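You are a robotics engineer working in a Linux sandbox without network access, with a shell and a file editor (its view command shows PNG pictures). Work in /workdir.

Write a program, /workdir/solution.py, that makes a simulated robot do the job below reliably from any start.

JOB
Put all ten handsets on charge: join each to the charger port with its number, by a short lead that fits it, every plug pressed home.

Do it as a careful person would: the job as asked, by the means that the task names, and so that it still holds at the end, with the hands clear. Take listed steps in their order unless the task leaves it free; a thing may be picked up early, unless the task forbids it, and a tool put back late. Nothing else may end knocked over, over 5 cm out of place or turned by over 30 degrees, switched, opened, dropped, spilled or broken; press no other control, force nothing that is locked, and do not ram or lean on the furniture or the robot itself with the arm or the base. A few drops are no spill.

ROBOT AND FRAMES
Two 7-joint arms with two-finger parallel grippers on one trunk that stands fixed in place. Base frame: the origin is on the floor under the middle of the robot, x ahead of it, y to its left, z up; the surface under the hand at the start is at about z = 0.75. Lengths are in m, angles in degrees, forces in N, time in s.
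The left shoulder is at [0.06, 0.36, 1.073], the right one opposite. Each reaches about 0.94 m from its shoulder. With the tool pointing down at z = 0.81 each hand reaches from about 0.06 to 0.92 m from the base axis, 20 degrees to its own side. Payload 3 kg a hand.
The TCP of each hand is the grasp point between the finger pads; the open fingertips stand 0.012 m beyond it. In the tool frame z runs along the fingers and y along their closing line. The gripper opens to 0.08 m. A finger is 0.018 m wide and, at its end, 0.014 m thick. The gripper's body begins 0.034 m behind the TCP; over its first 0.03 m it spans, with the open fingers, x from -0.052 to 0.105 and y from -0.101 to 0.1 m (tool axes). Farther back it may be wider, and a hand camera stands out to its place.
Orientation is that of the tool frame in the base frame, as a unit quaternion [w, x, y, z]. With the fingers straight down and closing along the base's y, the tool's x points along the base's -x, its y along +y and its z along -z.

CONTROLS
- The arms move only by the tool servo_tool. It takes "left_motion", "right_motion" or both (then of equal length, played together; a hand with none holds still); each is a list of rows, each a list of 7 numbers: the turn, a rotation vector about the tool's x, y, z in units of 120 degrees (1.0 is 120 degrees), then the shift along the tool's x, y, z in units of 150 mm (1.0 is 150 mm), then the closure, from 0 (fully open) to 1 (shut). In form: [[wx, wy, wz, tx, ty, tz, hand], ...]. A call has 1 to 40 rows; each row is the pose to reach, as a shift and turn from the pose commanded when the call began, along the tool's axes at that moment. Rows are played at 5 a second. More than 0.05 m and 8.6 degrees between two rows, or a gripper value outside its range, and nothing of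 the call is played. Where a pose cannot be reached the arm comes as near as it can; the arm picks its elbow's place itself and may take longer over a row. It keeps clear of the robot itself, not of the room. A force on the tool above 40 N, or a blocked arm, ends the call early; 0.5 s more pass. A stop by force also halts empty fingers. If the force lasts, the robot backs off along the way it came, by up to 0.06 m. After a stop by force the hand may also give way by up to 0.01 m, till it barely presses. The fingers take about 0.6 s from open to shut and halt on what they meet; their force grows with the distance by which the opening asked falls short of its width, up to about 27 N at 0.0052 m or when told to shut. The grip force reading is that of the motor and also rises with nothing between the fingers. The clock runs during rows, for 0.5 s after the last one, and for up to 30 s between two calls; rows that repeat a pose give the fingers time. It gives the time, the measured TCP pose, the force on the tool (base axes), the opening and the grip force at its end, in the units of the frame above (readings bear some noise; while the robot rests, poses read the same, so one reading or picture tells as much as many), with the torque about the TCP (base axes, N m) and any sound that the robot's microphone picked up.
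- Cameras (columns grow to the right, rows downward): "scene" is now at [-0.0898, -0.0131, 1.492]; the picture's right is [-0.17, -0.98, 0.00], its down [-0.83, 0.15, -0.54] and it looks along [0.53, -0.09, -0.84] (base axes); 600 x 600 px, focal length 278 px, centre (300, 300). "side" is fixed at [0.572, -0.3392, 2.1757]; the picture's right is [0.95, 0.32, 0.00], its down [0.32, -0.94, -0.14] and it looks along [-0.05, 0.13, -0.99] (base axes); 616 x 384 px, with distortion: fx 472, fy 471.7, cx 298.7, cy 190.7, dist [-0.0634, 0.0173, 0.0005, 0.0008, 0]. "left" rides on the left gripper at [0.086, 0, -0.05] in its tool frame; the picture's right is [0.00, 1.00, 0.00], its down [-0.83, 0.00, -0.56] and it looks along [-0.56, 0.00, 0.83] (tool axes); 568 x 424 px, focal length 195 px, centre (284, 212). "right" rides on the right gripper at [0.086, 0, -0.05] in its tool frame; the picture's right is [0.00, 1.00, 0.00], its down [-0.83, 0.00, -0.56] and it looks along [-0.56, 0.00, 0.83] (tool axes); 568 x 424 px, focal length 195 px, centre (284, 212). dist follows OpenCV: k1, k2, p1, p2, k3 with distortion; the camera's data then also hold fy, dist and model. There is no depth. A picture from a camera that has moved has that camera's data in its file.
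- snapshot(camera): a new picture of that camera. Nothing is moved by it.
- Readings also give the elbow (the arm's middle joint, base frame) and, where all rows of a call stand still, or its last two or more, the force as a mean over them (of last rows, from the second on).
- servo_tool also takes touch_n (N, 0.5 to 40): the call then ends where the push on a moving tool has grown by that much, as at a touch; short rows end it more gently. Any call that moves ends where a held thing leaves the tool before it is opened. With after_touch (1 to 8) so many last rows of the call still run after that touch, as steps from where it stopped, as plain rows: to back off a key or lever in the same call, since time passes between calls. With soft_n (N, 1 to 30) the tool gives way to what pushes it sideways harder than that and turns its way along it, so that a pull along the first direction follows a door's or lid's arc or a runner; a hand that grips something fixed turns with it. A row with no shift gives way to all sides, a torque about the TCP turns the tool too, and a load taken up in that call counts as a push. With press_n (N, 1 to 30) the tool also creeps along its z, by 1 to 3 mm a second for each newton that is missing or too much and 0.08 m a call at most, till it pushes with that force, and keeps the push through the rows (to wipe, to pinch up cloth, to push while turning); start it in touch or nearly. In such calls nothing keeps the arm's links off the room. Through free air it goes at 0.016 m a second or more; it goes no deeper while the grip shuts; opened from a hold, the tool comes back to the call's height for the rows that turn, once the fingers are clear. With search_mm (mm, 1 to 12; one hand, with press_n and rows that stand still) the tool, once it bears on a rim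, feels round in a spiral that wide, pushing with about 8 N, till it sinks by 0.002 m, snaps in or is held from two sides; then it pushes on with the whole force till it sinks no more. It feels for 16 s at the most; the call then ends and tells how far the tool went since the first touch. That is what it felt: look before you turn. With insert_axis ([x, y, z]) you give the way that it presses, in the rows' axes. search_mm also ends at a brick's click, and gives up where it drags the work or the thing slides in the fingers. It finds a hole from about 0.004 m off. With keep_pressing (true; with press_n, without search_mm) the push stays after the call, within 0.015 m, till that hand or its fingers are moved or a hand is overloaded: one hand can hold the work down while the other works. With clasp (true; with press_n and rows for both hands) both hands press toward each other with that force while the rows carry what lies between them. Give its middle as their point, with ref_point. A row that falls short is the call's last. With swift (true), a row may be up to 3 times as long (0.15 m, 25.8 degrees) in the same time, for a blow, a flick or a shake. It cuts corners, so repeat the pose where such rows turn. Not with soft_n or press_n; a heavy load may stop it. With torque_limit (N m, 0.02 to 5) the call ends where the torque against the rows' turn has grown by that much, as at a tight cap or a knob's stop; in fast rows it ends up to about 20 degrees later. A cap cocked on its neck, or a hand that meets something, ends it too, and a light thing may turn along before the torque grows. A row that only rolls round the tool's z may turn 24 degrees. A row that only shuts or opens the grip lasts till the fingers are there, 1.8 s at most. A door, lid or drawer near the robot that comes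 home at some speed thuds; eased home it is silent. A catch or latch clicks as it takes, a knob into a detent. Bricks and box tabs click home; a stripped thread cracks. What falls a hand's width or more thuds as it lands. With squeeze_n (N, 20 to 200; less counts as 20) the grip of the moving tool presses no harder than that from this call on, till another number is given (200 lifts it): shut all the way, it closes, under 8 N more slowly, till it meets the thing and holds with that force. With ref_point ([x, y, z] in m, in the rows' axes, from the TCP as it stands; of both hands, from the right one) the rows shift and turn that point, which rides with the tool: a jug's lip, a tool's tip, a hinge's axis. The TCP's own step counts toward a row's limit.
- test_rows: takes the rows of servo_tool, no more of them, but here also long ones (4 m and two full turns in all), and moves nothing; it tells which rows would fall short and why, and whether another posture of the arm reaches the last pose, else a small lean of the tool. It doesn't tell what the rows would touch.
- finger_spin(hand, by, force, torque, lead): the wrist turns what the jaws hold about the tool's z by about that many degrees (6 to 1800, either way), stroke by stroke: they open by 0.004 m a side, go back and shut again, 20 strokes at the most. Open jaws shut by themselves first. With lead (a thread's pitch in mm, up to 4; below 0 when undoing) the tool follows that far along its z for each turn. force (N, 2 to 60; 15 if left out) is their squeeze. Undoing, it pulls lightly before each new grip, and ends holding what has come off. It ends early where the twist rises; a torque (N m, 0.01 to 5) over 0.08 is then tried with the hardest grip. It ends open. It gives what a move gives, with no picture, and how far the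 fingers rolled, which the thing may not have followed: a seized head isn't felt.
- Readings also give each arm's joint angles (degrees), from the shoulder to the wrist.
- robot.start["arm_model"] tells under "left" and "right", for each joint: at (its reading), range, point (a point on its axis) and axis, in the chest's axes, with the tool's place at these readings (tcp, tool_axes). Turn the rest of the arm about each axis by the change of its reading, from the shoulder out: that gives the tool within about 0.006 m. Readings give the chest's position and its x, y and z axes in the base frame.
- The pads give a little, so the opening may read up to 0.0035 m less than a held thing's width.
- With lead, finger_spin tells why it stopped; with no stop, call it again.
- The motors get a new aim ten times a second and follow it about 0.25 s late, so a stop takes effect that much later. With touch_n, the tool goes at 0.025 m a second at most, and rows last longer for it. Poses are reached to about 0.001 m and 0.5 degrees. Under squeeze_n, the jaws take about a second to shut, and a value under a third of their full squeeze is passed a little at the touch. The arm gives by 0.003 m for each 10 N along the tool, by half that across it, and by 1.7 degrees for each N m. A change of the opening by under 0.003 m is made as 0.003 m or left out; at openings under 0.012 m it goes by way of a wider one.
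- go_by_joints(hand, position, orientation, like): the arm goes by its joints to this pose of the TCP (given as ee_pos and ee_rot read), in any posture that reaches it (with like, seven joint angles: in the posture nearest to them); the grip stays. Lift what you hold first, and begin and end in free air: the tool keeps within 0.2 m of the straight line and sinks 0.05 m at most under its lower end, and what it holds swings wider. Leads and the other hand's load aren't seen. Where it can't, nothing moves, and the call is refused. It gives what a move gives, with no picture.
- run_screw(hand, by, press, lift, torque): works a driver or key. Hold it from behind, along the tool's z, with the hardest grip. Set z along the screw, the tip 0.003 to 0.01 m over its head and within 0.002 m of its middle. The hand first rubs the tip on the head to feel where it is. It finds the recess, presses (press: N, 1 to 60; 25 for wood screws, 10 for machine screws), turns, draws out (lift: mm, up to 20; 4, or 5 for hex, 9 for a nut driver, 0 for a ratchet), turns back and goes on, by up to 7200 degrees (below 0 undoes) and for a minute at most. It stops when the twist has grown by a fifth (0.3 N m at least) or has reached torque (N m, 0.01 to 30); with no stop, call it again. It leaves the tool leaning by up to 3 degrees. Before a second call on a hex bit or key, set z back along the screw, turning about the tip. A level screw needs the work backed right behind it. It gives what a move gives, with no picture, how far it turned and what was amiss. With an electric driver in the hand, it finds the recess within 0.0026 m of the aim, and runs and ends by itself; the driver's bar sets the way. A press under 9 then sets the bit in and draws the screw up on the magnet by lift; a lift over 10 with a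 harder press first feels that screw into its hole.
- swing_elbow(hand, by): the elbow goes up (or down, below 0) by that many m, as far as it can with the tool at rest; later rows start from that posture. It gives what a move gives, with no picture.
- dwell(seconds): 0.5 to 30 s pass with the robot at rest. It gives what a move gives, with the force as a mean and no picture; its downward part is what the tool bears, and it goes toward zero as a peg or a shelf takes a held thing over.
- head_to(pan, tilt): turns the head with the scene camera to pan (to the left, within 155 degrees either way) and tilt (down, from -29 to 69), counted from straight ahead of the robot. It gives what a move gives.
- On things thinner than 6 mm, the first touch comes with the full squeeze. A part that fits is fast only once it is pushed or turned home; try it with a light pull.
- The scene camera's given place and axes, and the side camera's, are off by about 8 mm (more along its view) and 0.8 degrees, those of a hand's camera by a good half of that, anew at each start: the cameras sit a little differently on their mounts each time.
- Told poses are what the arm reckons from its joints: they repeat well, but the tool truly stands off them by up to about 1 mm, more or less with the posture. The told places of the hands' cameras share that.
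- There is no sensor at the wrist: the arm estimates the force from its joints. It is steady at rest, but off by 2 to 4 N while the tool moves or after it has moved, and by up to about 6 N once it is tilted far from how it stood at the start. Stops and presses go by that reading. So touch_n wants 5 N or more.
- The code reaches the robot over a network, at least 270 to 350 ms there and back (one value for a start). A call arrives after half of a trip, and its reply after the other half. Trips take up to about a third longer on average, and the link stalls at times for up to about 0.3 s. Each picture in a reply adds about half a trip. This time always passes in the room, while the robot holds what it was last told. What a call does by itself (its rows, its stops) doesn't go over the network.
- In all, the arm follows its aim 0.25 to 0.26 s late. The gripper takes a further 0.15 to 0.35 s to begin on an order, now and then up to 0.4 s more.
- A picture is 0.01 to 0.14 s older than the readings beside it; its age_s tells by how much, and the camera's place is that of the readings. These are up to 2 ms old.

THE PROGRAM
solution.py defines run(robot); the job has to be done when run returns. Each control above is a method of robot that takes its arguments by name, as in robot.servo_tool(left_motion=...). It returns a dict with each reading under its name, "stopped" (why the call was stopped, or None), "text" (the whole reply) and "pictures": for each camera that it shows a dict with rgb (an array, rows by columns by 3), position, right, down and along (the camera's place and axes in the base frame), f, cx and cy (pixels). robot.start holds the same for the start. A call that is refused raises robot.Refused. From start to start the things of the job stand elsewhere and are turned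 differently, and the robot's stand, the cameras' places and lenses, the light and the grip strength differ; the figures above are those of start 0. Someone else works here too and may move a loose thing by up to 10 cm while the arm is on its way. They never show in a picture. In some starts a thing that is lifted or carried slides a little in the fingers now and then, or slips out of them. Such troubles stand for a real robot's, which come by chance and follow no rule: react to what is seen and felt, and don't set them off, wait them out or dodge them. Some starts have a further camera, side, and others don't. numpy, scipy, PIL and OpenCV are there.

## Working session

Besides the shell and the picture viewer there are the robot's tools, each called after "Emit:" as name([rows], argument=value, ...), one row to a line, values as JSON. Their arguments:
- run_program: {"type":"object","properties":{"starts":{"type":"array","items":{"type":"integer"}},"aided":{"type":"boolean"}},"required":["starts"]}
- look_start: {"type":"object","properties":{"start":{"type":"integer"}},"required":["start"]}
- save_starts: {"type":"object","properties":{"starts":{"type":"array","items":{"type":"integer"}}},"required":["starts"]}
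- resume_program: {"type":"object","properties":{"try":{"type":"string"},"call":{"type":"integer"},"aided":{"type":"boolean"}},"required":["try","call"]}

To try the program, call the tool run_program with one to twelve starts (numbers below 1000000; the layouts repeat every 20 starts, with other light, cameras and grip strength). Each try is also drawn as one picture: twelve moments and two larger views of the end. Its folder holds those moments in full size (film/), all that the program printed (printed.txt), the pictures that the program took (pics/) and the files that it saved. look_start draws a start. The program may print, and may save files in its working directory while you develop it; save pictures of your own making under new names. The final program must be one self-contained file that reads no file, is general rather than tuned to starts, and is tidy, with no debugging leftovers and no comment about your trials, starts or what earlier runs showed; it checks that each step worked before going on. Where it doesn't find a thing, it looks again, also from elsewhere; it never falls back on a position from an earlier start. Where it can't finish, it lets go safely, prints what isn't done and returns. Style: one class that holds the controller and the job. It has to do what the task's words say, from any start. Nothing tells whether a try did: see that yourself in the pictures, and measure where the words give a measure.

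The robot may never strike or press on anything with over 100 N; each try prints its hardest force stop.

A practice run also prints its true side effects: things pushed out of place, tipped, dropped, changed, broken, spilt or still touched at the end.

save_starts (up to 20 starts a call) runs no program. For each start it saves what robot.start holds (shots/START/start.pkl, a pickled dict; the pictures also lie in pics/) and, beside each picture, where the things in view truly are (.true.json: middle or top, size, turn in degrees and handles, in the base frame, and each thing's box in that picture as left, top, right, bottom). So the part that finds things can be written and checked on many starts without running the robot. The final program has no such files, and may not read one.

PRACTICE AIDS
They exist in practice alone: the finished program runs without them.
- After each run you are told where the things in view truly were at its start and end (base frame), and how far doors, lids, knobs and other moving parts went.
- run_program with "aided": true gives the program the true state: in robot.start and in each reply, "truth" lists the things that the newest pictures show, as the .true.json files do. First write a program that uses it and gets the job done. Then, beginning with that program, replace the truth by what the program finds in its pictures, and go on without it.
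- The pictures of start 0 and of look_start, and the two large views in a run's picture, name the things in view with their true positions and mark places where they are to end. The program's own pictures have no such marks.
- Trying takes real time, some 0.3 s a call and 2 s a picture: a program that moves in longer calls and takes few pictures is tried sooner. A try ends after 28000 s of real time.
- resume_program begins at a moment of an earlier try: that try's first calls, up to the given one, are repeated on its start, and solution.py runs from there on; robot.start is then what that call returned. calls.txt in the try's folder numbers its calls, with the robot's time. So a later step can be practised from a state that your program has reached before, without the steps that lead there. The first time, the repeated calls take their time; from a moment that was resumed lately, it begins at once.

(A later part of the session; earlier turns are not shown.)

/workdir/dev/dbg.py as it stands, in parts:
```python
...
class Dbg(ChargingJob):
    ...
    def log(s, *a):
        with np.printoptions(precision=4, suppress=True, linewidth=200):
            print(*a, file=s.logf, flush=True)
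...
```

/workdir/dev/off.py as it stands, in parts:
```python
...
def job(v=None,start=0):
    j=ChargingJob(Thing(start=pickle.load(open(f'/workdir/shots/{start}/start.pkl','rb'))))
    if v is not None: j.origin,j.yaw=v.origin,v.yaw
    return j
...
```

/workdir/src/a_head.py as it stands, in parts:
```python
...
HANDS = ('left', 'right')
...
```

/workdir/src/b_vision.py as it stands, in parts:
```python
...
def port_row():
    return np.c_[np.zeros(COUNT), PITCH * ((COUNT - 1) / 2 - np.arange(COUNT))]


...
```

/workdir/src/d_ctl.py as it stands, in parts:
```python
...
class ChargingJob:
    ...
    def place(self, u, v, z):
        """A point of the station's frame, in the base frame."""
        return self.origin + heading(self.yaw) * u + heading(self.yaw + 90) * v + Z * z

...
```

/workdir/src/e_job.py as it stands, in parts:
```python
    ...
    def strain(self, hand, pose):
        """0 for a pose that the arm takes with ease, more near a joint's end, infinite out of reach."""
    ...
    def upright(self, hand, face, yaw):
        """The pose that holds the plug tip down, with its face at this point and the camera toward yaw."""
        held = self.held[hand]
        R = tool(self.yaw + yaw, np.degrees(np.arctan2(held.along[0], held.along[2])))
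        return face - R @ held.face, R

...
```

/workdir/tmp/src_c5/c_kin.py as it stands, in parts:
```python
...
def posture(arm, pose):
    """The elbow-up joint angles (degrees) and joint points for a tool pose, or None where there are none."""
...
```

View /workdir/tmp/m.png

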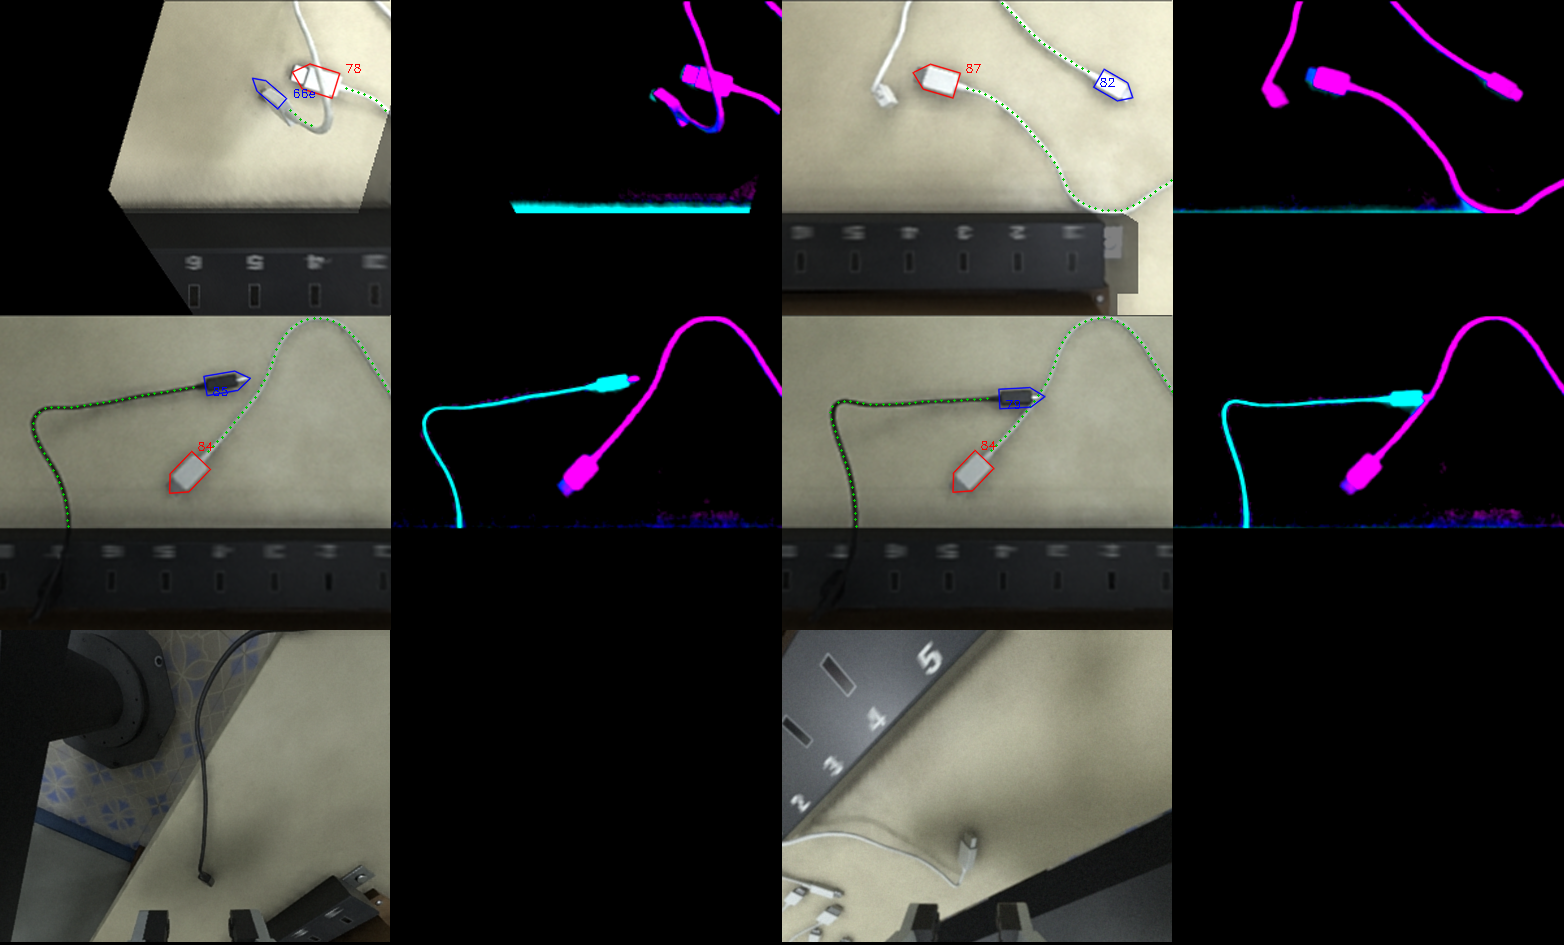

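```bash
cd /workdir; cat > tmp/x5.py <<'EOF'
exec(open('/workdir/dev/off.py').read())
j=job(None,0)
for hand in HANDS:
  j.held[hand]=Thing(kind='wide',face=np.array([0.004,0,0.0235]),along=np.array([np.sin(np.radians(20)),0,np.cos(np.radians(20))]))
  for x in (0.432,0.481,0.53):
    for y in (-0.103,-0.153,-0.203):
        j.origin=np.array([x,y,0]); out=[]
        for n in (1,5,8,9,10):
            v=port_row()[n-1][1]
            ps=[j.upright(hand,j.place(-0.09,v+0.16,1.03),180),j.upright(hand,j.place(-0.065,v+0.085,0.925),180),j.upright(hand,j.place(-0.04,v+0.01,0.82),180),j.upright(hand,j.place(0,v,0.779),180)]
            out.append('%d:'%n+'/'.join('%.1f'%j.strain(hand,p) for p in ps))
        f=posture(j.arms[hand],ps[-1])
        print(hand,x,y,' '.join(out),f and f[0].round())
print(j.arms['right'].limits.T)
EOF
python3 tmp/x5.py
```

```text
left 0.432 -0.103 1:inf/inf/0.0/0.0 5:0.0/0.0/0.0/0.0 8:0.0/0.0/0.0/0.0 9:0.0/0.0/0.0/0.0 10:0.0/0.0/0.0/0.0 [ 60.  50.   3.  87. -33.  39.  87.]
left 0.432 -0.153 1:inf/0.7/0.0/0.0 5:0.0/0.0/0.0/0.0 8:0.0/0.0/0.0/0.0 9:0.0/0.0/0.0/0.0 10:0.0/0.0/0.0/0.0 [ 62.  58.   4.  71. -30.  46.  84.]
left 0.432 -0.203 1:0.6/0.0/0.0/0.0 5:0.0/0.0/0.0/0.0 8:0.0/0.0/0.0/0.0 9:0.0/0.0/0.0/0.0 10:0.0/0.0/0.0/0.0 [ 65.  72.   5.  45. -27.  57.  79.]
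left 0.481 -0.103 1:inf/0.7/0.0/0.0 5:0.0/0.0/0.0/0.0 8:0.0/0.0/0.0/0.0 9:0.0/0.0/0.0/0.0 10:0.0/0.0/0.0/0.0 [ 57.  54.   3.  80. -30.  40.  81.]
left 0.481 -0.153 1:0.6/0.1/0.0/0.0 5:0.0/0.0/0.0/0.0 8:0.0/0.0/0.0/0.0 9:0.0/0.0/0.0/0.0 10:0.0/0.0/0.0/0.0 [ 59.  63.   4.  61. -28.  49.  78.]
left 0.481 -0.203 1:0.1/0.0/0.0/0.0 5:0.0/0.0/0.0/0.0 8:0.0/0.0/0.0/0.0 9:0.0/0.0/0.0/0.0 10:0.0/0.0/0.0/inf None
left 0.53 -0.103 1:0.3/0.0/0.0/0.0 5:0.0/0.0/0.0/0.0 8:0.0/0.0/0.0/0.0 9:0.0/0.0/0.0/0.0 10:0.0/0.0/0.0/0.0 [ 54.  59.   2.  70. -28.  43.  75.]
left 0.53 -0.153 1:0.0/0.0/0.0/0.0 5:0.0/0.0/0.0/0.0 8:0.0/0.0/0.0/0.0 9:0.0/0.0/0.0/0.0 10:0.0/0.0/0.0/0.0 [ 57.  72.   3.  46. -25.  54.  71.]
left 0.53 -0.203 1:0.0/0.0/0.0/0.0 5:0.0/0.0/0.0/0.0 8:0.0/0.0/0.0/0.0 9:0.0/0.0/0.0/0.3 10:0.0/0.0/inf/inf None
right 0.432 -0.103 1:0.0/0.0/0.0/0.0 5:0.0/0.0/0.0/0.0 8:0.0/0.8/0.2/inf 9:0.0/inf/inf/0.5 10:0.5/inf/inf/inf [ 31.  16. -11. 167.  10. -22.  11.]
right 0.432 -0.153 1:0.0/0.0/0.0/0.0 5:0.0/0.0/0.0/inf 8:0.1/inf/inf/inf 9:0.6/inf/inf/inf 10:inf/inf/inf/inf [ 10.  15.  -2. 169.   6. -24.   3.]
right 0.432 -0.203 1:0.0/0.0/0.0/0.0 5:0.0/0.6/0.2/inf 8:0.7/inf/inf/inf 9:inf/inf/inf/inf 10:inf/inf/inf/inf [ -3.  15.  -0. 169.  -3. -25.  -1.]
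right 0.481 -0.103 1:0.0/0.0/0.0/0.0 5:0.0/0.0/0.0/0.0 8:0.0/0.2/0.0/0.0 9:0.0/0.6/0.0/0.0 10:0.0/inf/0.8/0.3 [ 37.  20. -25. 160. -11. -17.  25.]
right 0.481 -0.153 1:0.0/0.0/0.0/0.0 5:0.0/0.0/0.0/0.0 8:0.0/0.8/0.0/0.0 9:0.1/inf/0.9/0.3 10:0.5/inf/inf/0.4 [ 16.  18. -10. 161.  -2. -19.   9.]
right 0.481 -0.203 1:0.0/0.0/0.0/0.0 5:0.0/0.0/0.0/0.0 8:0.2/inf/inf/0.4 9:0.6/inf/inf/0.4 10:0.9/inf/inf/0.4 [ -6.  18.   4. 161.   1. -19.  -3.]
right 0.53 -0.103 1:0.0/0.0/0.0/0.0 5:0.0/0.0/0.0/0.0 8:0.0/0.0/0.0/0.0 9:0.0/0.0/0.0/0.0 10:0.0/0.2/0.1/0.0 [ 29.  22. -21. 151. -19. -12.  30.]
right 0.53 -0.153 1:0.0/0.0/0.0/0.0 5:0.0/0.0/0.0/0.0 8:0.0/0.0/0.0/0.0 9:0.0/0.3/0.3/0.0 10:0.0/0.6/0.5/0.0 [ 13.  21.  -9. 153.  -7. -13.  12.]
right 0.53 -0.203 1:0.0/0.0/0.0/0.0 5:0.0/0.0/0.0/0.0 8:0.0/0.4/0.4/0.0 9:0.0/0.7/0.5/0.0 10:0.2/0.9/0.5/0.0 [ -5.  21.   4. 153.   3. -14.  -4.]
[[-164.  -99. -164.    6. -164.  -33. -209.]
 [ 164.   99.  164.  174.  164.  179.  119.]]
```

```bash
cd /workdir; sed -n '/^#197 /,/^#210 /p' runs/022_start1/log.txt | cut -c1-330 | grep -v "snaps"; grep -h "^#.*blocked" runs/01[89]*/log.txt runs/02*/log.txt | cut -c1-220; grep -h "^#.*as far as the arm can" runs/022*/log.txt | cut -c1-260 | head -30
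```

```text
#197 t=495.4 r=750 servo right=17 | p=[0.4799, -0.4818, 1.0603] w=0.0323 F=[-0.2, -0.6, 2.1] q=[-2, -19, -14, 140, -5, 58, 77] 
#198 t=498.0 r=753 servo right=5 | p=[0.4787, -0.4829, 0.8386] w=0.0323 F=[-0.1, 0.6, 2.8] q=[-2, 9, -13, 149, 6, 22, 68] 
<<<< look_closely <w wide 0.86 (0.4793,-0.4840) 93 c7> [None None]
#200 t=501.0 r=758 servo right=4 | p=[0.4782, -0.4822, 0.7833] w=0.0253 F=[0.4, -0.2, 0.6] q=[-5, 19, -9, 148, 12, 14, 61] 
#201 t=503.2 r=761 servo touch=14 right=7 | p=[0.4798, -0.4826, 0.7648] w=0.0253 F=[0.1, 1.1, 8.8] q=[-6, 23, -7, 147, 14, 11, 60] 
#202 t=504.6 r=763 servo right=1 | p=[0.4793, -0.4827, 0.7649] w=0.0150 F=[-2.3, 0.9, 9.0] q=[-6, 23, -7, 147, 14, 11, 60] 
<<< pick None [None <held wide face [-0.0013  0.      0.0109] w 0.0150>]
#203 t=512.4 r=774 servo right=34 | p=[0.326, -0.1906, 1.0743] w=0.0150 F=[0.6, 0.2, -3.4] q=[45, -57, -26, 168, 7, 52, -7] STOP  31 (right hand): the arm was blocked
!!! SETBACK in plug_in_wide stopped in row 31 (right hand): the arm was blocked; the commanded pose is now the measured one
> recover [<slot 10>]
#204 t=513.4 r=775 servo left_=1 | p=[0.36, 0.3998, 1.4001] w=0.0256 F=[-0.1, 0.0, 0.8] q=[-5, -34, -2, 101, -1, 113, -56] 
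>> set_down [right <slot 10>]
#205 t=516.7 r=780 servo right=12 | p=[0.3314, 0.0868, 1.0595] w=0.0150 F=[-1.6, 1.8, -0.1] q=[64, -3, -5, 124, -1, 59, -11] 
#206 t=519.9 r=785 servo right=12 | p=[0.3161, -0.114, 0.7874] w=0.0150 F=[0.1, 1.0, 0.3] q=[55, 12, -8, 162, 13, 7, -36] 
#207 t=521.8 r=788 servo touch=10 right=5 | p=[0.3171, -0.1136, 0.7673] w=0.0150 F=[0.2, 1.1, -0.9] q=[50, 16, -2, 161, 16, 4, -38] 
#208 t=523.2 r=790 servo right=1 | p=[0.3172, -0.1138, 0.7671] w=0.0259 F=[0.2, 0.7, -0.8] q=[50, 16, -2, 160, 16, 4, -38] 
#209 t=525.1 r=792 servo right=5 | p=[0.3174, -0.1134, 0.8573] w=0.0259 F=[-0.9, 1.0, -1.4] q=[56, -5, -13, 164, -2, 21, -25] 
#210 t=526.9 r=794 servo right=5 | p=[0.3168, -0.1135, 1.0598] w=0.0259 F=[-1.0, -1.7, 1.0] q=[56, -34, -12, 153, -7, 62, -20] 
#814 t=1950.1 r=2478 servo right=6 | p=[0.4251, -0.0435, 1.0778] w=0.0320 F=[-1.0, 0.1, -1.6] q=[-77, 52, 109, 150, -25, 26, -41] STOP  5 (right hand): the arm was blocked
#816 t=1952.6 r=2482 servo right=5 | p=[0.4245, -0.0482, 1.084] w=0.0260 F=[-0.6, -0.9, -1.6] q=[-78, 53, 110, 150, -25, 28, -41] STOP  2 (right hand): the arm was blocked (forearm on something outside)
#527 t=1280.0 r=1621 servo right=30 | p=[0.3524, -0.0235, 1.0652] w=0.0160 F=[-1.9, 0.0, -1.8] q=[-76, 56, 111, 157, -43, 25, -12] STOP  30 (right hand): the arm was blocked (forearm on something outside)
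#529 t=1284.3 r=1630 servo right=22 | p=[0.3509, -0.0111, 1.0761] w=0.0160 F=[-1.6, 2.2, -2.1] q=[-74, 55, 112, 155, -42, 26, -11] STOP  3 (right hand): the arm was blocked (forearm on something outside)
#531 t=1289.5 r=1641 servo right=5 | p=[0.348, -0.0077, 1.0906] w=0.0260 F=[-1.1, 0.6, -0.7] q=[-73, 56, 115, 154, -41, 28, -10] STOP  3 (right hand): the arm was blocked (forearm on something outside) heard: thud
#587 t=1427.0 r=1822 servo right=20 | p=[0.3187, -0.0766, 1.0815] w=0.0152 F=[-1.1, 0.9, -0.7] q=[-75, 61, 126, 151, -43, 66, -30] STOP  16 (right hand): the arm was blocked (forearm on something outside)
#594 t=1442.5 r=1861 servo right=10 | p=[0.3031, -0.1414, 1.0947] w=0.0262 F=[-1.5, 1.1, -2.2] q=[-92, 54, 142, 151, -31, 78, 3] STOP  3 (right hand): the arm was blocked (forearm on something outside)
#605 t=1469.2 r=1893 servo right=19 | p=[0.3301, -0.0712, 1.0794] w=0.0152 F=[-1.6, 1.8, -1.8] q=[-84, 54, 129, 154, -34, 52, -24] STOP  17 (right hand): the arm was blocked (forearm on something outside)
#607 t=1472.7 r=1898 servo right=21 | p=[0.3308, -0.0701, 1.1009] w=0.0152 F=[-2.0, 3.1, -1.7] q=[-84, 55, 131, 152, -33, 56, -24] STOP  5 (right hand): the arm was blocked
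#609 t=1477.3 r=1907 servo right=5 | p=[0.3303, -0.0724, 1.1105] w=0.0262 F=[-1.9, 0.9, -0.7] q=[-85, 55, 132, 151, -31, 57, -25] STOP  3 (right hand): the arm was blocked (forearm on something outside)
#203 t=512.4 r=774 servo right=34 | p=[0.326, -0.1906, 1.0743] w=0.0150 F=[0.6, 0.2, -3.4] q=[45, -57, -26, 168, 7, 52, -7] STOP  31 (right hand): the arm was blocked
#23 t=38.5 r=37 servo left_=9 | p=[0.5647, -0.1904, 0.9539] w=0.0799 F=[-0.7, -1.6, 1.0] q=[41, 68, 20, 28, -14, 100, 19]  left hand out of reach, approached as far as the arm can: row 5 (row 5: the arm is stretched; short by 0.008 m and 8.0 degrees)
#91 t=210.7 r=241 servo left_=10 press=16 searc=5 | p=[0.5272, -0.3351, 0.8029] w=0.0071 F=[-0.2, -0.5, 2.9] q=[59, 82, 2, 27, -22, 62, 68] STOP  10 (left hand): sank left hand out of reach, approached as far as the arm can: row 10 (row 10: the arm is stretche
#163 t=378.4 r=464 servo left_=15 | p=[0.4854, -0.3625, 0.847] w=0.0071 F=[-0.4, 0.2, 0.9] q=[58, 80, 18, 25, -39, 69, 72]  left hand out of reach, approached as far as the arm can: row 11 (row 11: the arm is stretched; short by 0.005 m and 0.0 degrees)
#164 t=379.5 r=466 servo left_=2 | p=[0.4854, -0.3626, 0.8458] w=0.0071 F=[-0.2, 0.0, 0.5] q=[58, 80, 18, 25, -38, 68, 72]  left hand out of reach, approached as far as the arm can: row 1 (row 1: the arm is stretched; short by 0.024 m and 0.0 degrees)
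#273 t=638.0 r=769 servo left_=15 | p=[0.4859, -0.3631, 0.8463] w=0.0071 F=[0.5, 0.6, 0.5] q=[64, 78, -2, 28, -18, 65, 70]  left hand out of reach, approached as far as the arm can: row 11 (row 11: the arm is stretched; short by 0.003 m and 0.0 degrees)
#274 t=639.0 r=771 servo left_=2 | p=[0.4869, -0.3625, 0.8454] w=0.0071 F=[0.1, 0.5, 0.4] q=[63, 78, -2, 28, -18, 65, 70]  left hand out of reach, approached as far as the arm can: row 1 (row 1: the arm is stretched; short by 0.023 m and 0.0 degrees)
#403 t=979.5 r=1452 servo left_=6 | p=[0.4155, -0.1107, 0.94] w=0.0319 F=[0.8, -1.2, -0.2] q=[-16, 46, 64, 144, -6, -33, -47]  left hand out of reach, approached as far as the arm can: row 2 (row 2: joint 6 at its end (1 is at the shoulder); short by 0.009 m a
```

```bash
cd /workdir; sed -n '/^#69 /,/^#79 /p' runs/022_start4/log.txt | cut -c1-200; ls runs/022_start4/s*.pkl | head -3; python3 - <<'EOF'
import re
L=open('/workdir/runs/022_start4/log.txt').read()
print(L[:0])
EOF
cat dev/e7.py | head -30
```

```text
#69 t=150.5 r=164 go_by hand=right | p=[0.3597, -0.4005, 1.3999] w=0.0321 F=[-1.6, -0.1, -0.5] q=[-5, -34, -2, 101, -1, 113, -56] 
<< hand_over None [<held wide face [ 0.0044 -0.      0.0225] w 0.0073> None]
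>> seat_wide [<slot 9>]
#70 t=155.9 r=171 servo left_=23 | p=[0.3391, -0.1056, 1.0569] w=0.0073 F=[-0.6, 1.3, 1.1] q=[18, -7, 42, 131, -6, 42, 37] 
#71 t=157.5 r=173 servo left_=4 | p=[0.3377, -0.1267, 1.0521] w=0.0073 F=[-0.2, 1.3, 1.0] q=[16, -1, 48, 125, -23, 49, 78] 
#72 t=159.5 r=176 go_by hand=left | p=[0.3379, -0.1265, 1.052] w=0.0073 F=[-0.6, 0.7, 0.9] q=[16, -1, 48, 125, -23, 49, 78] 
#73 t=163.3 r=180 servo left_=15 | p=[0.4281, -0.2869, 0.8219] w=0.0073 F=[0.7, 0.5, 1.1] q=[40, 55, 31, 81, -57, 52, 95] 
>>> press_home [left [ 0.4321 -0.2866  0.779 ] 180]
#74 t=163.3 r=181 snaps camer=left 
#75 t=165.0 r=183 servo left_=2 | p=[0.4291, -0.287, 0.814] w=0.0073 F=[-0.7, 1.5, 1.4] q=[40, 56, 31, 81, -58, 51, 95] 
#76 t=170.3 r=193 servo left_=10 press=16 searc=5 | p=[0.4292, -0.2859, 0.8005] w=0.0073 F=[0.9, 0.4, 2.2] q=[41, 57, 29, 81, -58, 50, 96] STOP  10 (left hand): sank the left : [-0.0003, 0.0003, -0.00
#77 t=172.1 r=195 servo left_=1 | p=[0.4292, -0.2859, 0.8005] w=0.0264 F=[1.2, 1.1, 2.2] q=[41, 57, 29, 81, -58, 50, 96] 
#78 t=174.7 r=199 servo left_=9 | p=[0.3819, -0.2852, 0.9323] w=0.0264 F=[0.8, 0.1, 1.2] q=[39, 41, 35, 89, -50, 57, 95] 
> plug_in_small [<slot 9>]
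>> find_free_end [<slot 9>]
#79 t=177.3 r=201 servo left_=9 | p=[0.3739, -0.1874, 1.0604] w=0.0264 F=[-2.1, -0.8, -2.1] q=[13, 32, 54, 90, -8, 79, 66] 
runs/022_start4/s0026.pkl
runs/022_start4/s0078.pkl
runs/022_start4/s0104.pkl

def run(robot):
    b=Base(robot)
    park={'left':([0.40,0.30,1.05],DOWN),'right':([0.42,-0.36,1.05],DOWN)}
    both(b,{h:[park[h]] for h in park})
    b.snap('scene')
    for h,sg,y in(('right',-1,-0.40),('left',1,0.12)):
        b.move(h,([0.42,-0.1,1.0],DOWN));b.snap(h)
        b.move(h,look([0.42,-0.1,1.05],[0.47,-0.1,0.75],[-1,0,0]));b.snap(h)
        b.move(h,look([0.40,-0.2,1.05],[0.47,-0.13,0.75],[-1,-1,0]));b.snap(h)
        b.move(h,look([0.40,0.0,1.05],[0.47,-0.07,0.75],[-1,1,0]));b.snap(h)
        b.move(h,look([0.48,-0.1+sg*0.12,1.05],[0.48,-0.1,0.75],[0,sg,0]));b.snap(h)
        b.move(h,look([0.45,y,1.03],[0.45,y,0.75],[0,sg,0]));b.snap(h)
        b.move(h,park[h])
```

```bash
cd /workdir; ls; wc -l src/*; ls dev tmp | head -100; ls runs
```

```text
__pycache__
dev
pics
runs
shots
solution.py
src
start0
tmp
  167 src/a_head.py
  260 src/b_vision.py
   69 src/c_kin.py
  236 src/d_ctl.py
  489 src/e_job.py
    4 src/z_run.py
 1225 total
dev:
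base.py
cam.py
dbg.py
e1.py
e2.py
e3.py
e4.py
e5.py
e6.py
e7.py
ed.py
ins.py
j1.py
j2.py
j3.py
j4.py
kin.py
lg.sh
mk.sh
mont.py
off.py
s1.py
s2.py
show.py
x1.py
x2.py

tmp:
ba.pkl
c1.py
c2.py
e1.py
e2.py
e3.py
e4.py
h1.py
h2.py
m.png
m1.png
m2.png
p1.py
p2.py
p3.py
r0.png
reach.py
scene_0.png
scene_12.png
scene_16.png
scene_4.png
scene_8.png
src_c4
src_c5
sw.py
t.py
t1.py
v1.py
v2.py
v3.py
v4.py
v5.py
v6.py
v7.py
v8.py
v9.py
w1.py
w2.py
w3.py
w4.py
w5.py
x1.py
x2.py
x3.py
x4.py
x5.py
002_start1
003_start0
004_start0
005_start0
006_start0
007_start0
008_start0
009_start1
009_start13
009_start3
009_start4
009_start7
009_start8
010_start10
010_start11
010_start2
010_start5
010_start6
010_start9
011_start0
012_start0
013_start0
014_start0
014_start5
014_start9
015_start0
015_start5
015_start9
016_start0
017_start0
018_start0
018_start2
018_start3
018_start7
019_start1
019_start12
019_start3
019_start5
020_start1
020_start12
021_start1
021_start10
021_start11
021_start13
021_start14
021_start15
021_start16
021_start17
021_start18
021_start4
021_start6
021_start8
022_start1
022_start13
022_start2
022_start4
```

```bash
cd /workdir; cat src/a_head.py src/c_kin.py src/d_ctl.py
```

```text
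"""Put ten handsets on charge, each joined to the charger port with its number.

A lead is fetched to the clear strip in front of the charger. Each of its plugs is then picked up by one
hand, passed to the other so that it points along the fingers, and pressed home. Lengths are in m.
"""
from contextlib import suppress
from itertools import takewhile
from types import SimpleNamespace as Thing

import cv2
import numpy as np
from scipy.optimize import least_squares
from scipy.spatial.transform import Rotation

HANDS = ('left', 'right')
OTHER = {'left': 'right', 'right': 'left'}
SIDE = {'left': 1, 'right': -1}
X, Y, Z = np.eye(3)

TABLE = 0.75                    # height of the table top
COUNT, PITCH = 10, 0.038        # ports and rack slots, both numbered from the left
PORT_Z = 0.779                  # height of the charger's top
SOCKET_BACK = 0.077             # the handsets' sockets lie this far behind the ports
SOCKET_Z = {'white': 0.902, 'black': 0.874}     # by the colour of the lead that fits
HOLES = {'wide': (0.0125, 0.005), 'white': (0.009, 0.004), 'black': (0.0036, 0.0036)}     # along x and y

# Plugs: length, width and thickness of the body, then of the metal tip.
PLUGS = {'wide': (0.024, 0.016, 0.008, 0.009, 0.012, 0.0045),
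         'white': (0.021, 0.012, 0.0065, 0.007, 0.0083, 0.0025),
         'black': (0.024, 0.011, 0.008, 0.009, 0.003, 0.003)}

COLOURS = ('white', 'black')
CABLE_STEP = 0.005

# The bench as seen from the middle of the row of ports (x back, y left, z from the floor), and boxes on it.
FRONT, BACK, RIGHT, LEFT = -0.191, 0.268, -0.505, 0.48
STATION = np.array([[[-0.028, -0.216, 0], [0.022, 0.216, PORT_Z]],          # charger
                    [[0.025, -0.211, 0], [0.13, 0.211, 0.757]],             # rack's foot
                    [[0.03, -0.195, 0], [0.13, 0.195, 0.812]],              # rack
                    [[0.04, -0.18, 0], [0.114, 0.18, 0.904]]])              # handsets
WALLS = np.array([[[BACK, -2, 0], [2, 2, 3]], [[-2, -2, 0], [2, RIGHT, 3]], [[FRONT, LEFT + 0.04, 0], [2, 2, 0.95]]])
STANDING_PLUGS = np.array([[[-0.01, -0.178, 0], [0.01, 0.178, 0.815]], [[0.068, -0.178, 0], [0.086, 0.178, 0.935]]])
# Zones of the bench: the hand that looks, its camera's place and lean, and two corners.
ZONES = {'front': ('right', (-0.1, 0.1, 1.02), -20, (FRONT, -0.15), (-0.02, 0.36)),
         'left front': ('left', (-0.07, 0.28, 1.01), -20, (FRONT, 0.1), (0.11, LEFT)),
         'right front': ('right', (-0.07, -0.28, 1.01), -20, (FRONT, RIGHT), (0.11, -0.1)),
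         'left back': ('left', (0.1, 0.28, 1.0), 0, (0.04, 0.05), (BACK, LEFT)),
         'right back': ('right', (0.1, -0.28, 1.0), 0, (0.04, RIGHT), (BACK, -0.05))}
STRIP = -0.115                  # the middle of the clear strip before the charger
HIGH = 1.06                     # an empty hand passes over everything at this height
CARRY = 1.09                    # a lead hangs clear of the table from this height

OPEN, PINCH = 0.08, 0.032
GRIP_AHEAD = 0.002              # a plug is picked up with the pads' middle this far ahead of its body
HAND_BOXES = np.array([[[-0.03, -0.102, -0.092], [0.03, 0.102, -0.034]],    # body, in the tool frame
                       [[-0.052, -0.03, -0.09], [-0.03, 0.03, -0.045]],     # its back
                       [[0.03, -0.02, -0.085], [0.11, 0.02, -0.04]],        # camera
                       [[-0.05, -0.05, -0.33], [0.05, 0.05, -0.092]]])      # wrist
CAMERA_AT = np.array([0.086, 0.0, -0.05])       # a hand's camera, in its tool frame
MOUNT_SPREAD = np.array([0.005, 0.005, 0.008, 0.008, 0.008, 0.008])     # how far it may be off, in m and radians
PADS_AT = np.array([[-0.0046, -0.0476, 0.0048], [-0.0046, 0.0476, 0.0048]])     # the open fingers' dark pads


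# ---------------------------------------------------------------- geometry

def unit(v):
    v = np.asarray(v, float)
    return v / np.linalg.norm(v)


def wound(degrees, middle=0):
    """The same angle, within half a turn of middle."""
    return (degrees - middle + 180) % 360 - 180 + middle


def heading(degrees):
    return np.array([np.cos(np.radians(degrees)), np.sin(np.radians(degrees)), 0.0])


def frame(z, x):
    """The tool orientation with the fingers along z and the camera's side toward x."""
    z = unit(z)
    x = unit(np.asarray(x, float) - z * np.dot(x, z))
    return np.column_stack([x, np.cross(z, x), z])


def angle_between(R, S):
    return np.degrees(np.arccos(np.clip((np.trace(R.T @ S) - 1) / 2, -1, 1)))


def grid(*axes):
    return np.stack(np.meshgrid(*axes, indexing='ij'), -1).reshape(-1, len(axes))


def tool(yaw, lean=0.0):
    """Fingers down with the camera's side toward the heading yaw; lean tips the wrist toward that side."""
    side = heading(yaw)
    return frame(-Z * np.cos(np.radians(lean)) - side * np.sin(np.radians(lean)), side)


def camera_pose(eye, yaw, lean):
    R = tool(yaw, lean)
    return np.asarray(eye, float) - R @ CAMERA_AT, R


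def pinch_pose(point, yaw, lean):
    """The pose with the fingertips just over the table on both sides of a point."""
    R = tool(yaw, lean)
    p = np.r_[point[:2], 0] - R[:, 2] * 0.008
    return at_height((p, R), TABLE + 0.0012 - 0.012 * R[2, 2] + 0.009 * abs(R[2, 0]))


def taking_way(pose, held):
    """The way of the hand that takes a plug over from one at this pose. It comes in with its camera's side
    foremost, so that the cable leaves it on that side. A wide plug is taken by its flats, with the kink of its
    cable bending away from the camera."""
    p, R = pose
    along = R[:, 0]
    camera, aside, lean = (-held.bend * R[:, 1], 0.045, np.radians(20)) if held.kind == 'wide' else (R[:, 2], 0.02, 0)
    S = frame(along * np.cos(lean) - camera * np.sin(lean), camera)
    take = p + R @ held.face - along * PLUGS[held.kind][0] / 2 - S[:, 2] * 0.012
    return [(take - along * 0.09 - camera * aside, S), (take - along * 0.012 - camera * aside, S, 0.025),
            (take - along * 0.012, S, 0.012), (take, S, 0.005)]


def holds(kind, opening):
    """Whether fingers at this opening can be holding the body of a plug of this kind."""
    _, width, thick, *_ = PLUGS[kind]
    return thick - 0.0016 < opening < np.hypot(width, thick) + 0.0004


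def by_edges(kind, opening):
    """Whether fingers at this opening hold a plug by its narrow edges rather than by its flats."""
    _, width, thick, *_ = PLUGS[kind]
    return opening > (width + thick) / 2 - 0.0006


def pinch_at(point, yaw, half, side=0, skew=0, lean=0):
    """A grip on something of this half width that lies along yaw on the bench; side 180 has the camera behind."""
    askew = np.radians(abs(skew))
    reach = max(half + 0.0045, 0.0052 / np.cos(askew)) + 0.009 * np.tan(askew)
    return Thing(pose=pinch_pose(point, yaw + side + skew, lean), opening=min(2 * reach, OPEN), side=side, lean=lean,
                 across=heading(yaw + 90), half=half)


def raised(pose, by):
    return pose[0] + Z * by, pose[1]


def at_height(pose, z):
    return raised(pose, z - pose[0][2])


def box_points(low, high, spacing=0.02):
    return grid(*[np.linspace(a, b, int((b - a) / spacing) + 2) for a, b in zip(low, high)])


def gap(points, boxes):
    """The least distance from the points to the boxes; below 0 where a point lies inside one."""
    beyond = np.maximum(boxes[:, None, 0] - points, points - boxes[:, None, 1])
    return (np.linalg.norm(np.maximum(beyond, 0), axis=2) + np.minimum(beyond.max(2), 0)).min(initial=1.0)


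def hidden(eye, points, boxes):
    """Which points lie behind one of the boxes, as seen from eye."""
    ends = (boxes[:, :, None] - eye) / (points - eye + 1e-9)
    return (ends.min(1).max(2).clip(0) < ends.max(1).min(2).clip(max=1)).any(0)

# ---------------------------------------------------------------- arms

HAND_POINTS = np.vstack([box_points(*box) for box in HAND_BOXES])


def finger_points(opening):
    return grid([-0.009, 0.009], np.outer([-1, 1], opening / 2 + np.array([0, 0.016])).ravel(), [-0.03, -0.01, 0.012])


def arm_chain(model, chest, side):
    axes = np.array(model['axis'], float)
    return Thing(side=side, at=np.radians(model['at']), limits=np.array(model['range'], float),
                 points=np.array(model['point']) + chest, axes=axes / np.linalg.norm(axes, axis=1)[:, None],
                 tcp=np.array(model['tcp']) + chest, R=np.array(model['tool_axes'], float).T)


def forward(arm, q):
    """The tool's pose, and each joint's point and axis, at the joint angles q (radians)."""
    R, t, points, axes = np.eye(3), np.zeros(3), [], []
    for point, axis, change in zip(arm.points, arm.axes, q - arm.at):
        points.append(R @ point + t)
        axes.append(R @ axis)
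        R = R @ cv2.Rodrigues(axis * change)[0]
        t = points[-1] - R @ point
    return R @ arm.tcp + t, R @ arm.R, np.array(points), np.array(axes)


def swing(arm, p):
    """How far the arm is swung toward the other one when its tool is at p, in degrees."""
    return np.degrees(np.arctan2(arm.side * (arm.points[0, 1] - p[1]), p[0] - arm.points[0, 0]))


def tilt_and_yaw(arm, pose):
    """The tool's tilt (a rotation vector) and its camera's heading, wound the way that the wrist must wind."""
    p, R = pose
    tilt = Rotation.align_vectors([R[:, 2]], [-Z])[0]
    x, y, _ = tilt.inv().apply(R[:, 0])
    return np.r_[tilt.as_rotvec(), wound(np.degrees(np.arctan2(y, x)), arm.side * (135 - swing(arm, p)))]


def posture(arm, pose):
    """The elbow-up joint angles (degrees) and joint points for a tool pose, or None where there are none."""
    p, R = pose
    swung = swing(arm, p)
    q = np.radians([0.8 * swung, 0, 0.2 * swung, 130, 0, 55, arm.side * tilt_and_yaw(arm, pose)[3] - 180 + swung])
    for _ in range(25):
        tcp, axes_now, points, axes = forward(arm, q)
        miss = np.r_[p - tcp, 0.3 * cv2.Rodrigues(R @ axes_now.T)[0].ravel()]
        if np.linalg.norm(miss) < 5e-4:
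            return wound(np.degrees(q), arm.limits.mean(1)), points
        J = np.vstack([np.cross(axes, tcp - points).T, 0.3 * axes.T])
        step = J.T @ np.linalg.solve(J @ J.T + 2e-4 * np.eye(6), miss)
        q = q + step * min(1, 0.4 / np.abs(step).max())
    return None


def route(arm, start, via, end, step=0.046):
    """Evenly spaced poses from start through the points via to end, turning the way that the wrist allows."""
    points = np.array([start[0], *via, end[0]])
    gone = np.r_[0, np.cumsum(np.linalg.norm(np.diff(points, axis=0), axis=1))]
    first, last = tilt_and_yaw(arm, start), tilt_and_yaw(arm, end)
    degrees = np.linalg.norm(np.r_[np.degrees(last - first)[:3], last[3] - first[3]])
    way = []
    for share in np.linspace(0, 1, int(max(gone[-1] / step, degrees / 7.6)) + 2)[1:]:
        *tilt, yaw = first + (last - first) * share
        way.append((np.array([np.interp(share * gone[-1], gone, column) for column in points.T]),
                    Rotation.from_rotvec(tilt).as_matrix() @ tool(yaw)))
    return way


class Setback(Exception):
    """A step didn't work; the job may try it again."""


class ChargingJob:
    """The controller of both arms, and the job that they do."""

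    def __init__(self, robot):
        self.robot = robot
        self.state = dict(robot.start)
        chest = np.array(self.state['chest position'])
        self.arms = {hand: arm_chain(self.state['arm_model'][hand], chest, SIDE[hand]) for hand in HANDS}
        self.opening = {hand: OPEN for hand in HANDS}
        self.held = {hand: None for hand in HANDS}
        self.mount = {hand: np.zeros(6) for hand in HANDS}      # each camera's true place, less the told one
        self.origin, self.yaw = np.zeros(3), 0.0                # of the station's frame
        self.slots = []
        self.snaps = 0                                          # how many were heard so far
        self.loose = {}                                         # plugs by the zone that they were last seen in
        self.changed = set(ZONES)                               # zones that want a new look
        self.tried = []                                         # (plug's place, pose) of grips that came to nothing

    # ------------------------------------------------------------ controller

    def call(self, control, **arguments):
        reply = getattr(self.robot, control)(**arguments)
        self.state.update(reply)
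        self.snaps += sum('snap' in line for line in reply['text'].splitlines() if line.startswith('heard'))
        return reply

    def pose(self, hand):
        w, x, y, z = self.state[hand + '_ee_rot']
        return np.array(self.state[hand + '_ee_pos'], float), Rotation.from_quat([x, y, z, w]).as_matrix()

    def width(self, hand):
        return self.state[hand + '_gripper_width']

    def row(self, hand, p, R):
        p0, R0 = self.pose(hand)
        spin = np.degrees(Rotation.from_matrix(R0.T @ R).as_rotvec()) / 120
        return [float(v) for v in (*spin, *(R0.T @ (p - p0) / 0.15), 1 - self.opening[hand] / OPEN)]

    def trace(self, hand, way):
        """One pose for each row along straight lines through the poses of way."""
        poses = [self.pose(hand)]
        for p, R, *slow in way:
            p0, R0 = poses[-1]
            spin = Rotation.from_matrix(R0.T @ R).as_rotvec()
            count = int(max(np.linalg.norm(p - p0) / min([0.047, *slow]), angle_between(R0, R) / 8.3)) + 1
            poses += [(p0 + (p - p0) * i / count, R0 @ Rotation.from_rotvec(spin * i / count).as_matrix())
                      for i in range(1, count + 1)]
        return poses[1:]

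    def move(self, ways, strict=True, **guard):
        """Move each hand through its poses (p, R), or (p, R, length of a row) for a slower stretch."""
        traces = {hand: self.trace(hand, way) for hand, way in ways.items()}
        length = max(map(len, traces.values()))
        traces = {hand: poses + poses[-1:] * (length - len(poses)) for hand, poses in traces.items()}
        while length:
            count = min(length, 40)
            for hand, poses in traces.items():
                turned = [angle_between(self.pose(hand)[1], R) > 160 for _, R in poses[:count]]
                count = max(1, turned.index(True)) if any(turned) else count
            self.play({hand: poses[:count] for hand, poses in traces.items()}, **guard)
            for hand, poses in traces.items():
                if not self.stands_at(hand, poses[count - 1]):
                    self.play({hand: self.trace(hand, [(*poses[count - 1], 0.03)])[:40]}, **guard)
                if not self.stands_at(hand, poses[count - 1]):
                    if strict:
                        raise Setback(f'the {hand} hand fell short of its aim')
                    return
            traces, length = {hand: poses[count:] for hand, poses in traces.items()}, length - count

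    def play(self, traces, **guard):
        reply = self.call('servo_tool', **guard, **{hand + '_motion': [self.row(hand, *pose) for pose in poses]
                                                    for hand, poses in traces.items()})
        if reply['stopped']:
            raise Setback(reply['stopped'])

    def stands_at(self, hand, pose):
        p, R = self.pose(hand)
        return np.linalg.norm(p - pose[0]) < 0.02 and angle_between(R, pose[1]) < 6

    def grip(self, hand, opening):
        self.opening[hand] = opening
        self.move({hand: [self.pose(hand)]})
        return self.width(hand)

    def within_reach(self, hand, pose):
        """The pose, or the nearest one that the arm can take toward the middle of its reach."""
        outward = (pose[0] - self.arms[hand].points[0]) * [1, 1, 0]
        poses = ((pose[0] + (0.5 * unit(outward) - outward) * share, pose[1]) for share in np.arange(0, 0.7, 0.05))
        return next((near for near in poses if self.strain(hand, near) < 0.6), pose)

    def above(self, hand, pose):
        """The poses that lead up from this one to where the hand is over everything, with room to turn."""
        top = pose if pose[0][2] > HIGH - 0.01 else self.within_reach(hand, at_height(pose, HIGH))
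        u, v, z = self.local(top[0])
        poses = [pose, top, (self.place(min(u, BACK - 0.14), max(v, RIGHT + 0.14), z), pose[1])]
        return [pose] + [now for before, now in zip(poses, poses[1:]) if np.linalg.norm(now[0] - before[0]) > 0.01]

    def swing_to(self, hand, pose):
        """Go to a pose through free air by the joints, which also brings the elbow up."""
        found = posture(self.arms[hand], pose)
        x, y, z, w = Rotation.from_matrix(pose[1]).as_quat().tolist()
        try:
            reply = self.call('go_by_joints', hand=hand, position=pose[0].tolist(), orientation=[w, x, y, z],
                              **({'like': found[0].tolist()} if found else {}))
            if reply['stopped']:
                raise Setback(reply['stopped'])
        except self.robot.Refused:
            self.move({hand: route(self.arms[hand], self.pose(hand), [], pose)})

    def park(self, hand):
        pose = np.array([0.36, SIDE[hand] * 0.4, 1.4]), tool(SIDE[hand] * 130)
        if np.linalg.norm(self.pose(hand)[0] - pose[0]) > 0.03:
            rise = self.above(hand, self.pose(hand))[1:]
            if rise:
                self.move({hand: rise}, strict=False)
            self.swing_to(hand, pose)

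    def raise_elbow(self, hand):
        """Long turns of the wrist let the elbow sag aside; on the next way down or up it would swing right round."""
        found = posture(self.arms[hand], self.pose(hand))
        if found and found[0][1] < 20 and abs(self.state[hand + '_joint angles'][2] - found[0][2]) > 20:
            self.swing_to(hand, self.pose(hand))

    def travel(self, hand, pose):
        """Bring an empty hand to a pose: up, over everything, and down."""
        self.park(OTHER[hand])
        rise, descent = self.above(hand, self.pose(hand)), self.above(hand, pose)[::-1]
        self.move({hand: rise[1:] + route(self.arms[hand], rise[-1], [], descent[0])})
        self.raise_elbow(hand)
        if descent[1:]:
            self.move({hand: descent[1:]})

    def look(self, hand):
        picture = self.call('snapshot', camera=hand)['pictures'][hand]
        told = np.array(picture['position']), np.column_stack([picture['right'], picture['down'], picture['along']])
        view = remounted(Thing(rgb=picture['rgb'], f=picture['f'], c=np.array([picture['cx'], picture['cy']]) - 0.5,
                               told=told, hand=hand, tool=self.pose(hand)), self.mount[hand])
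        p, R = view.tool
        fingertips = project(view, p + R @ [0.011, 0, 0.013])[1]
        view.clear = np.zeros(view.rgb.shape[:2], np.uint8)
        view.clear[2:int(fingertips) - 2, 2:-2] = 1
        return view

    # ------------------------------------------------------------ the station

    def place(self, u, v, z):
        """A point of the station's frame, in the base frame."""
        return self.origin + heading(self.yaw) * u + heading(self.yaw + 90) * v + Z * z

    def local(self, points):
        return (points - self.origin) @ np.column_stack([heading(self.yaw), heading(self.yaw + 90), Z])

    def sight_pads(self):
        """Where each camera sees its own finger pads, held up before the wall."""
        sightings = {}
        for x, z, lean in ((0.36, 1.33, 0), (0.4, 1.4, 20), (0.33, 1.25, -15)):
            hands = [hand for hand in HANDS if hand not in sightings]
            if hands:
                poses = {hand: (np.array([x, SIDE[hand] * 0.36, z]), tool(180, lean)) for hand in hands}
                self.move({hand: route(self.arms[hand], self.pose(hand), [], poses[hand]) for hand in hands})
            for hand in hands:
                view = self.look(hand)
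                pixels = find_pads(view.rgb)
                if pixels is not None:
                    sightings[hand] = view, pixels
        return list(sightings.values())

    def calibrate(self, pads, ports):
        """Fit the cameras' mounts and the station's frame to the sightings of pads and ports."""
        def misses(x):
            mounts = dict(zip(HANDS, x[3:].reshape(2, 6)))
            row = np.c_[placed(x[None, :3], port_row())[0], np.full(COUNT, PORT_Z)]
            parts = [mount / MOUNT_SPREAD for mount in mounts.values()]
            parts += [(project(remounted(view, mounts[view.hand]), view.tool[0] + PADS_AT @ view.tool[1].T) - pixels) / 0.4
                      for view, pixels in pads]
            parts += [(project(remounted(view, mounts[view.hand]), row[indices]) - pixels) / 0.5
                      for view, indices, pixels in ports]
            return np.concatenate([part.ravel() for part in parts])

        x = np.r_[self.origin[:2], self.yaw, self.mount['left'], self.mount['right']]
        x = least_squares(misses, x, loss='soft_l1', x_scale=np.r_[0.01, 0.01, 1, MOUNT_SPREAD, MOUNT_SPREAD]).x
        self.origin, self.yaw, self.mount = np.r_[x[:2], 0], x[2], dict(zip(HANDS, x[3:].reshape(2, 6)))

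    def locate_charger(self):
        for eye in ((0.42, -0.12, 1.15), (0.4, -0.03, 1.18), (0.44, -0.22, 1.2)):
            self.move({'right': route(self.arms['right'], self.pose('right'), [], camera_pose(eye, 180, -20))})
            rough = find_charger(self.look('right'))
            if rough is not None:
                self.origin, self.yaw = np.r_[rough[:2], 0], rough[2]
                return
        raise Setback('the charger was not found')

    def survey(self):
        """Find the station, its ports and the handsets' sockets, and true up the cameras on the way."""
        pads = self.sight_pads()
        self.calibrate(pads, [])
        self.locate_charger()
        views, ports = [], []
        for hand in ('right', 'left'):
            side = SIDE[hand]
            for v, yaw in ((-0.11, 180), (0, 180), (0, 110), (0.12, 180)):
                pose = self.within_reach(hand, camera_pose(self.place(0.03, side * v, 1.025), side * yaw, -15))
                if views and views[-1].hand == hand:
                    self.move({hand: [pose]}, strict=False)
                else:
                    self.travel(hand, pose)
                view = self.look(hand)
                near = [(i, p) for i, p in find_ports(view, np.r_[self.origin[:2], self.yaw]) if abs(p - view.p)[1] < 0.16]
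                if len(near) > 3:
                    ports.append((view, [i for i, _ in near], project(view, [p for _, p in near])))
                views.append(view)
        if len({i for _, indices, _ in ports for i in indices}) < COUNT:
            raise Setback('not all ports were found')
        self.calibrate(pads, ports)
        views = [remounted(view, self.mount[view.hand]) for view in views]
        self.slots = [self.find_slot(views, index, v) for index, (_, v) in enumerate(port_row())]

    def find_slot(self, views, index, v):
        """A port, the socket of the handset with its number, and the colour of the lead that fits that socket."""
        about, options = self.place(SOCKET_BACK, v, 0), []
        for colour in COLOURS:
            holes = [best_hole(hole_plan(view, about - 0.02, about + 0.02, SOCKET_Z[colour], colour), about, 0.005)
                     for view in views if abs(view.p - about)[1] < 0.11]
            holes = [(point, score) for point, score in holes if score > 0.2]
            if holes:
                options.append((sum(score for _, score in holes), colour, np.median([p for p, _ in holes], 0)))
        if not options:
            raise Setback(f'the socket of handset {index + 1} was not found')
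        _, colour, socket = max(options, key=lambda option: option[0])
        return Thing(number=index + 1, v=v, port=self.place(0, v, PORT_Z), socket=socket, colour=colour, ends_in=0)
```

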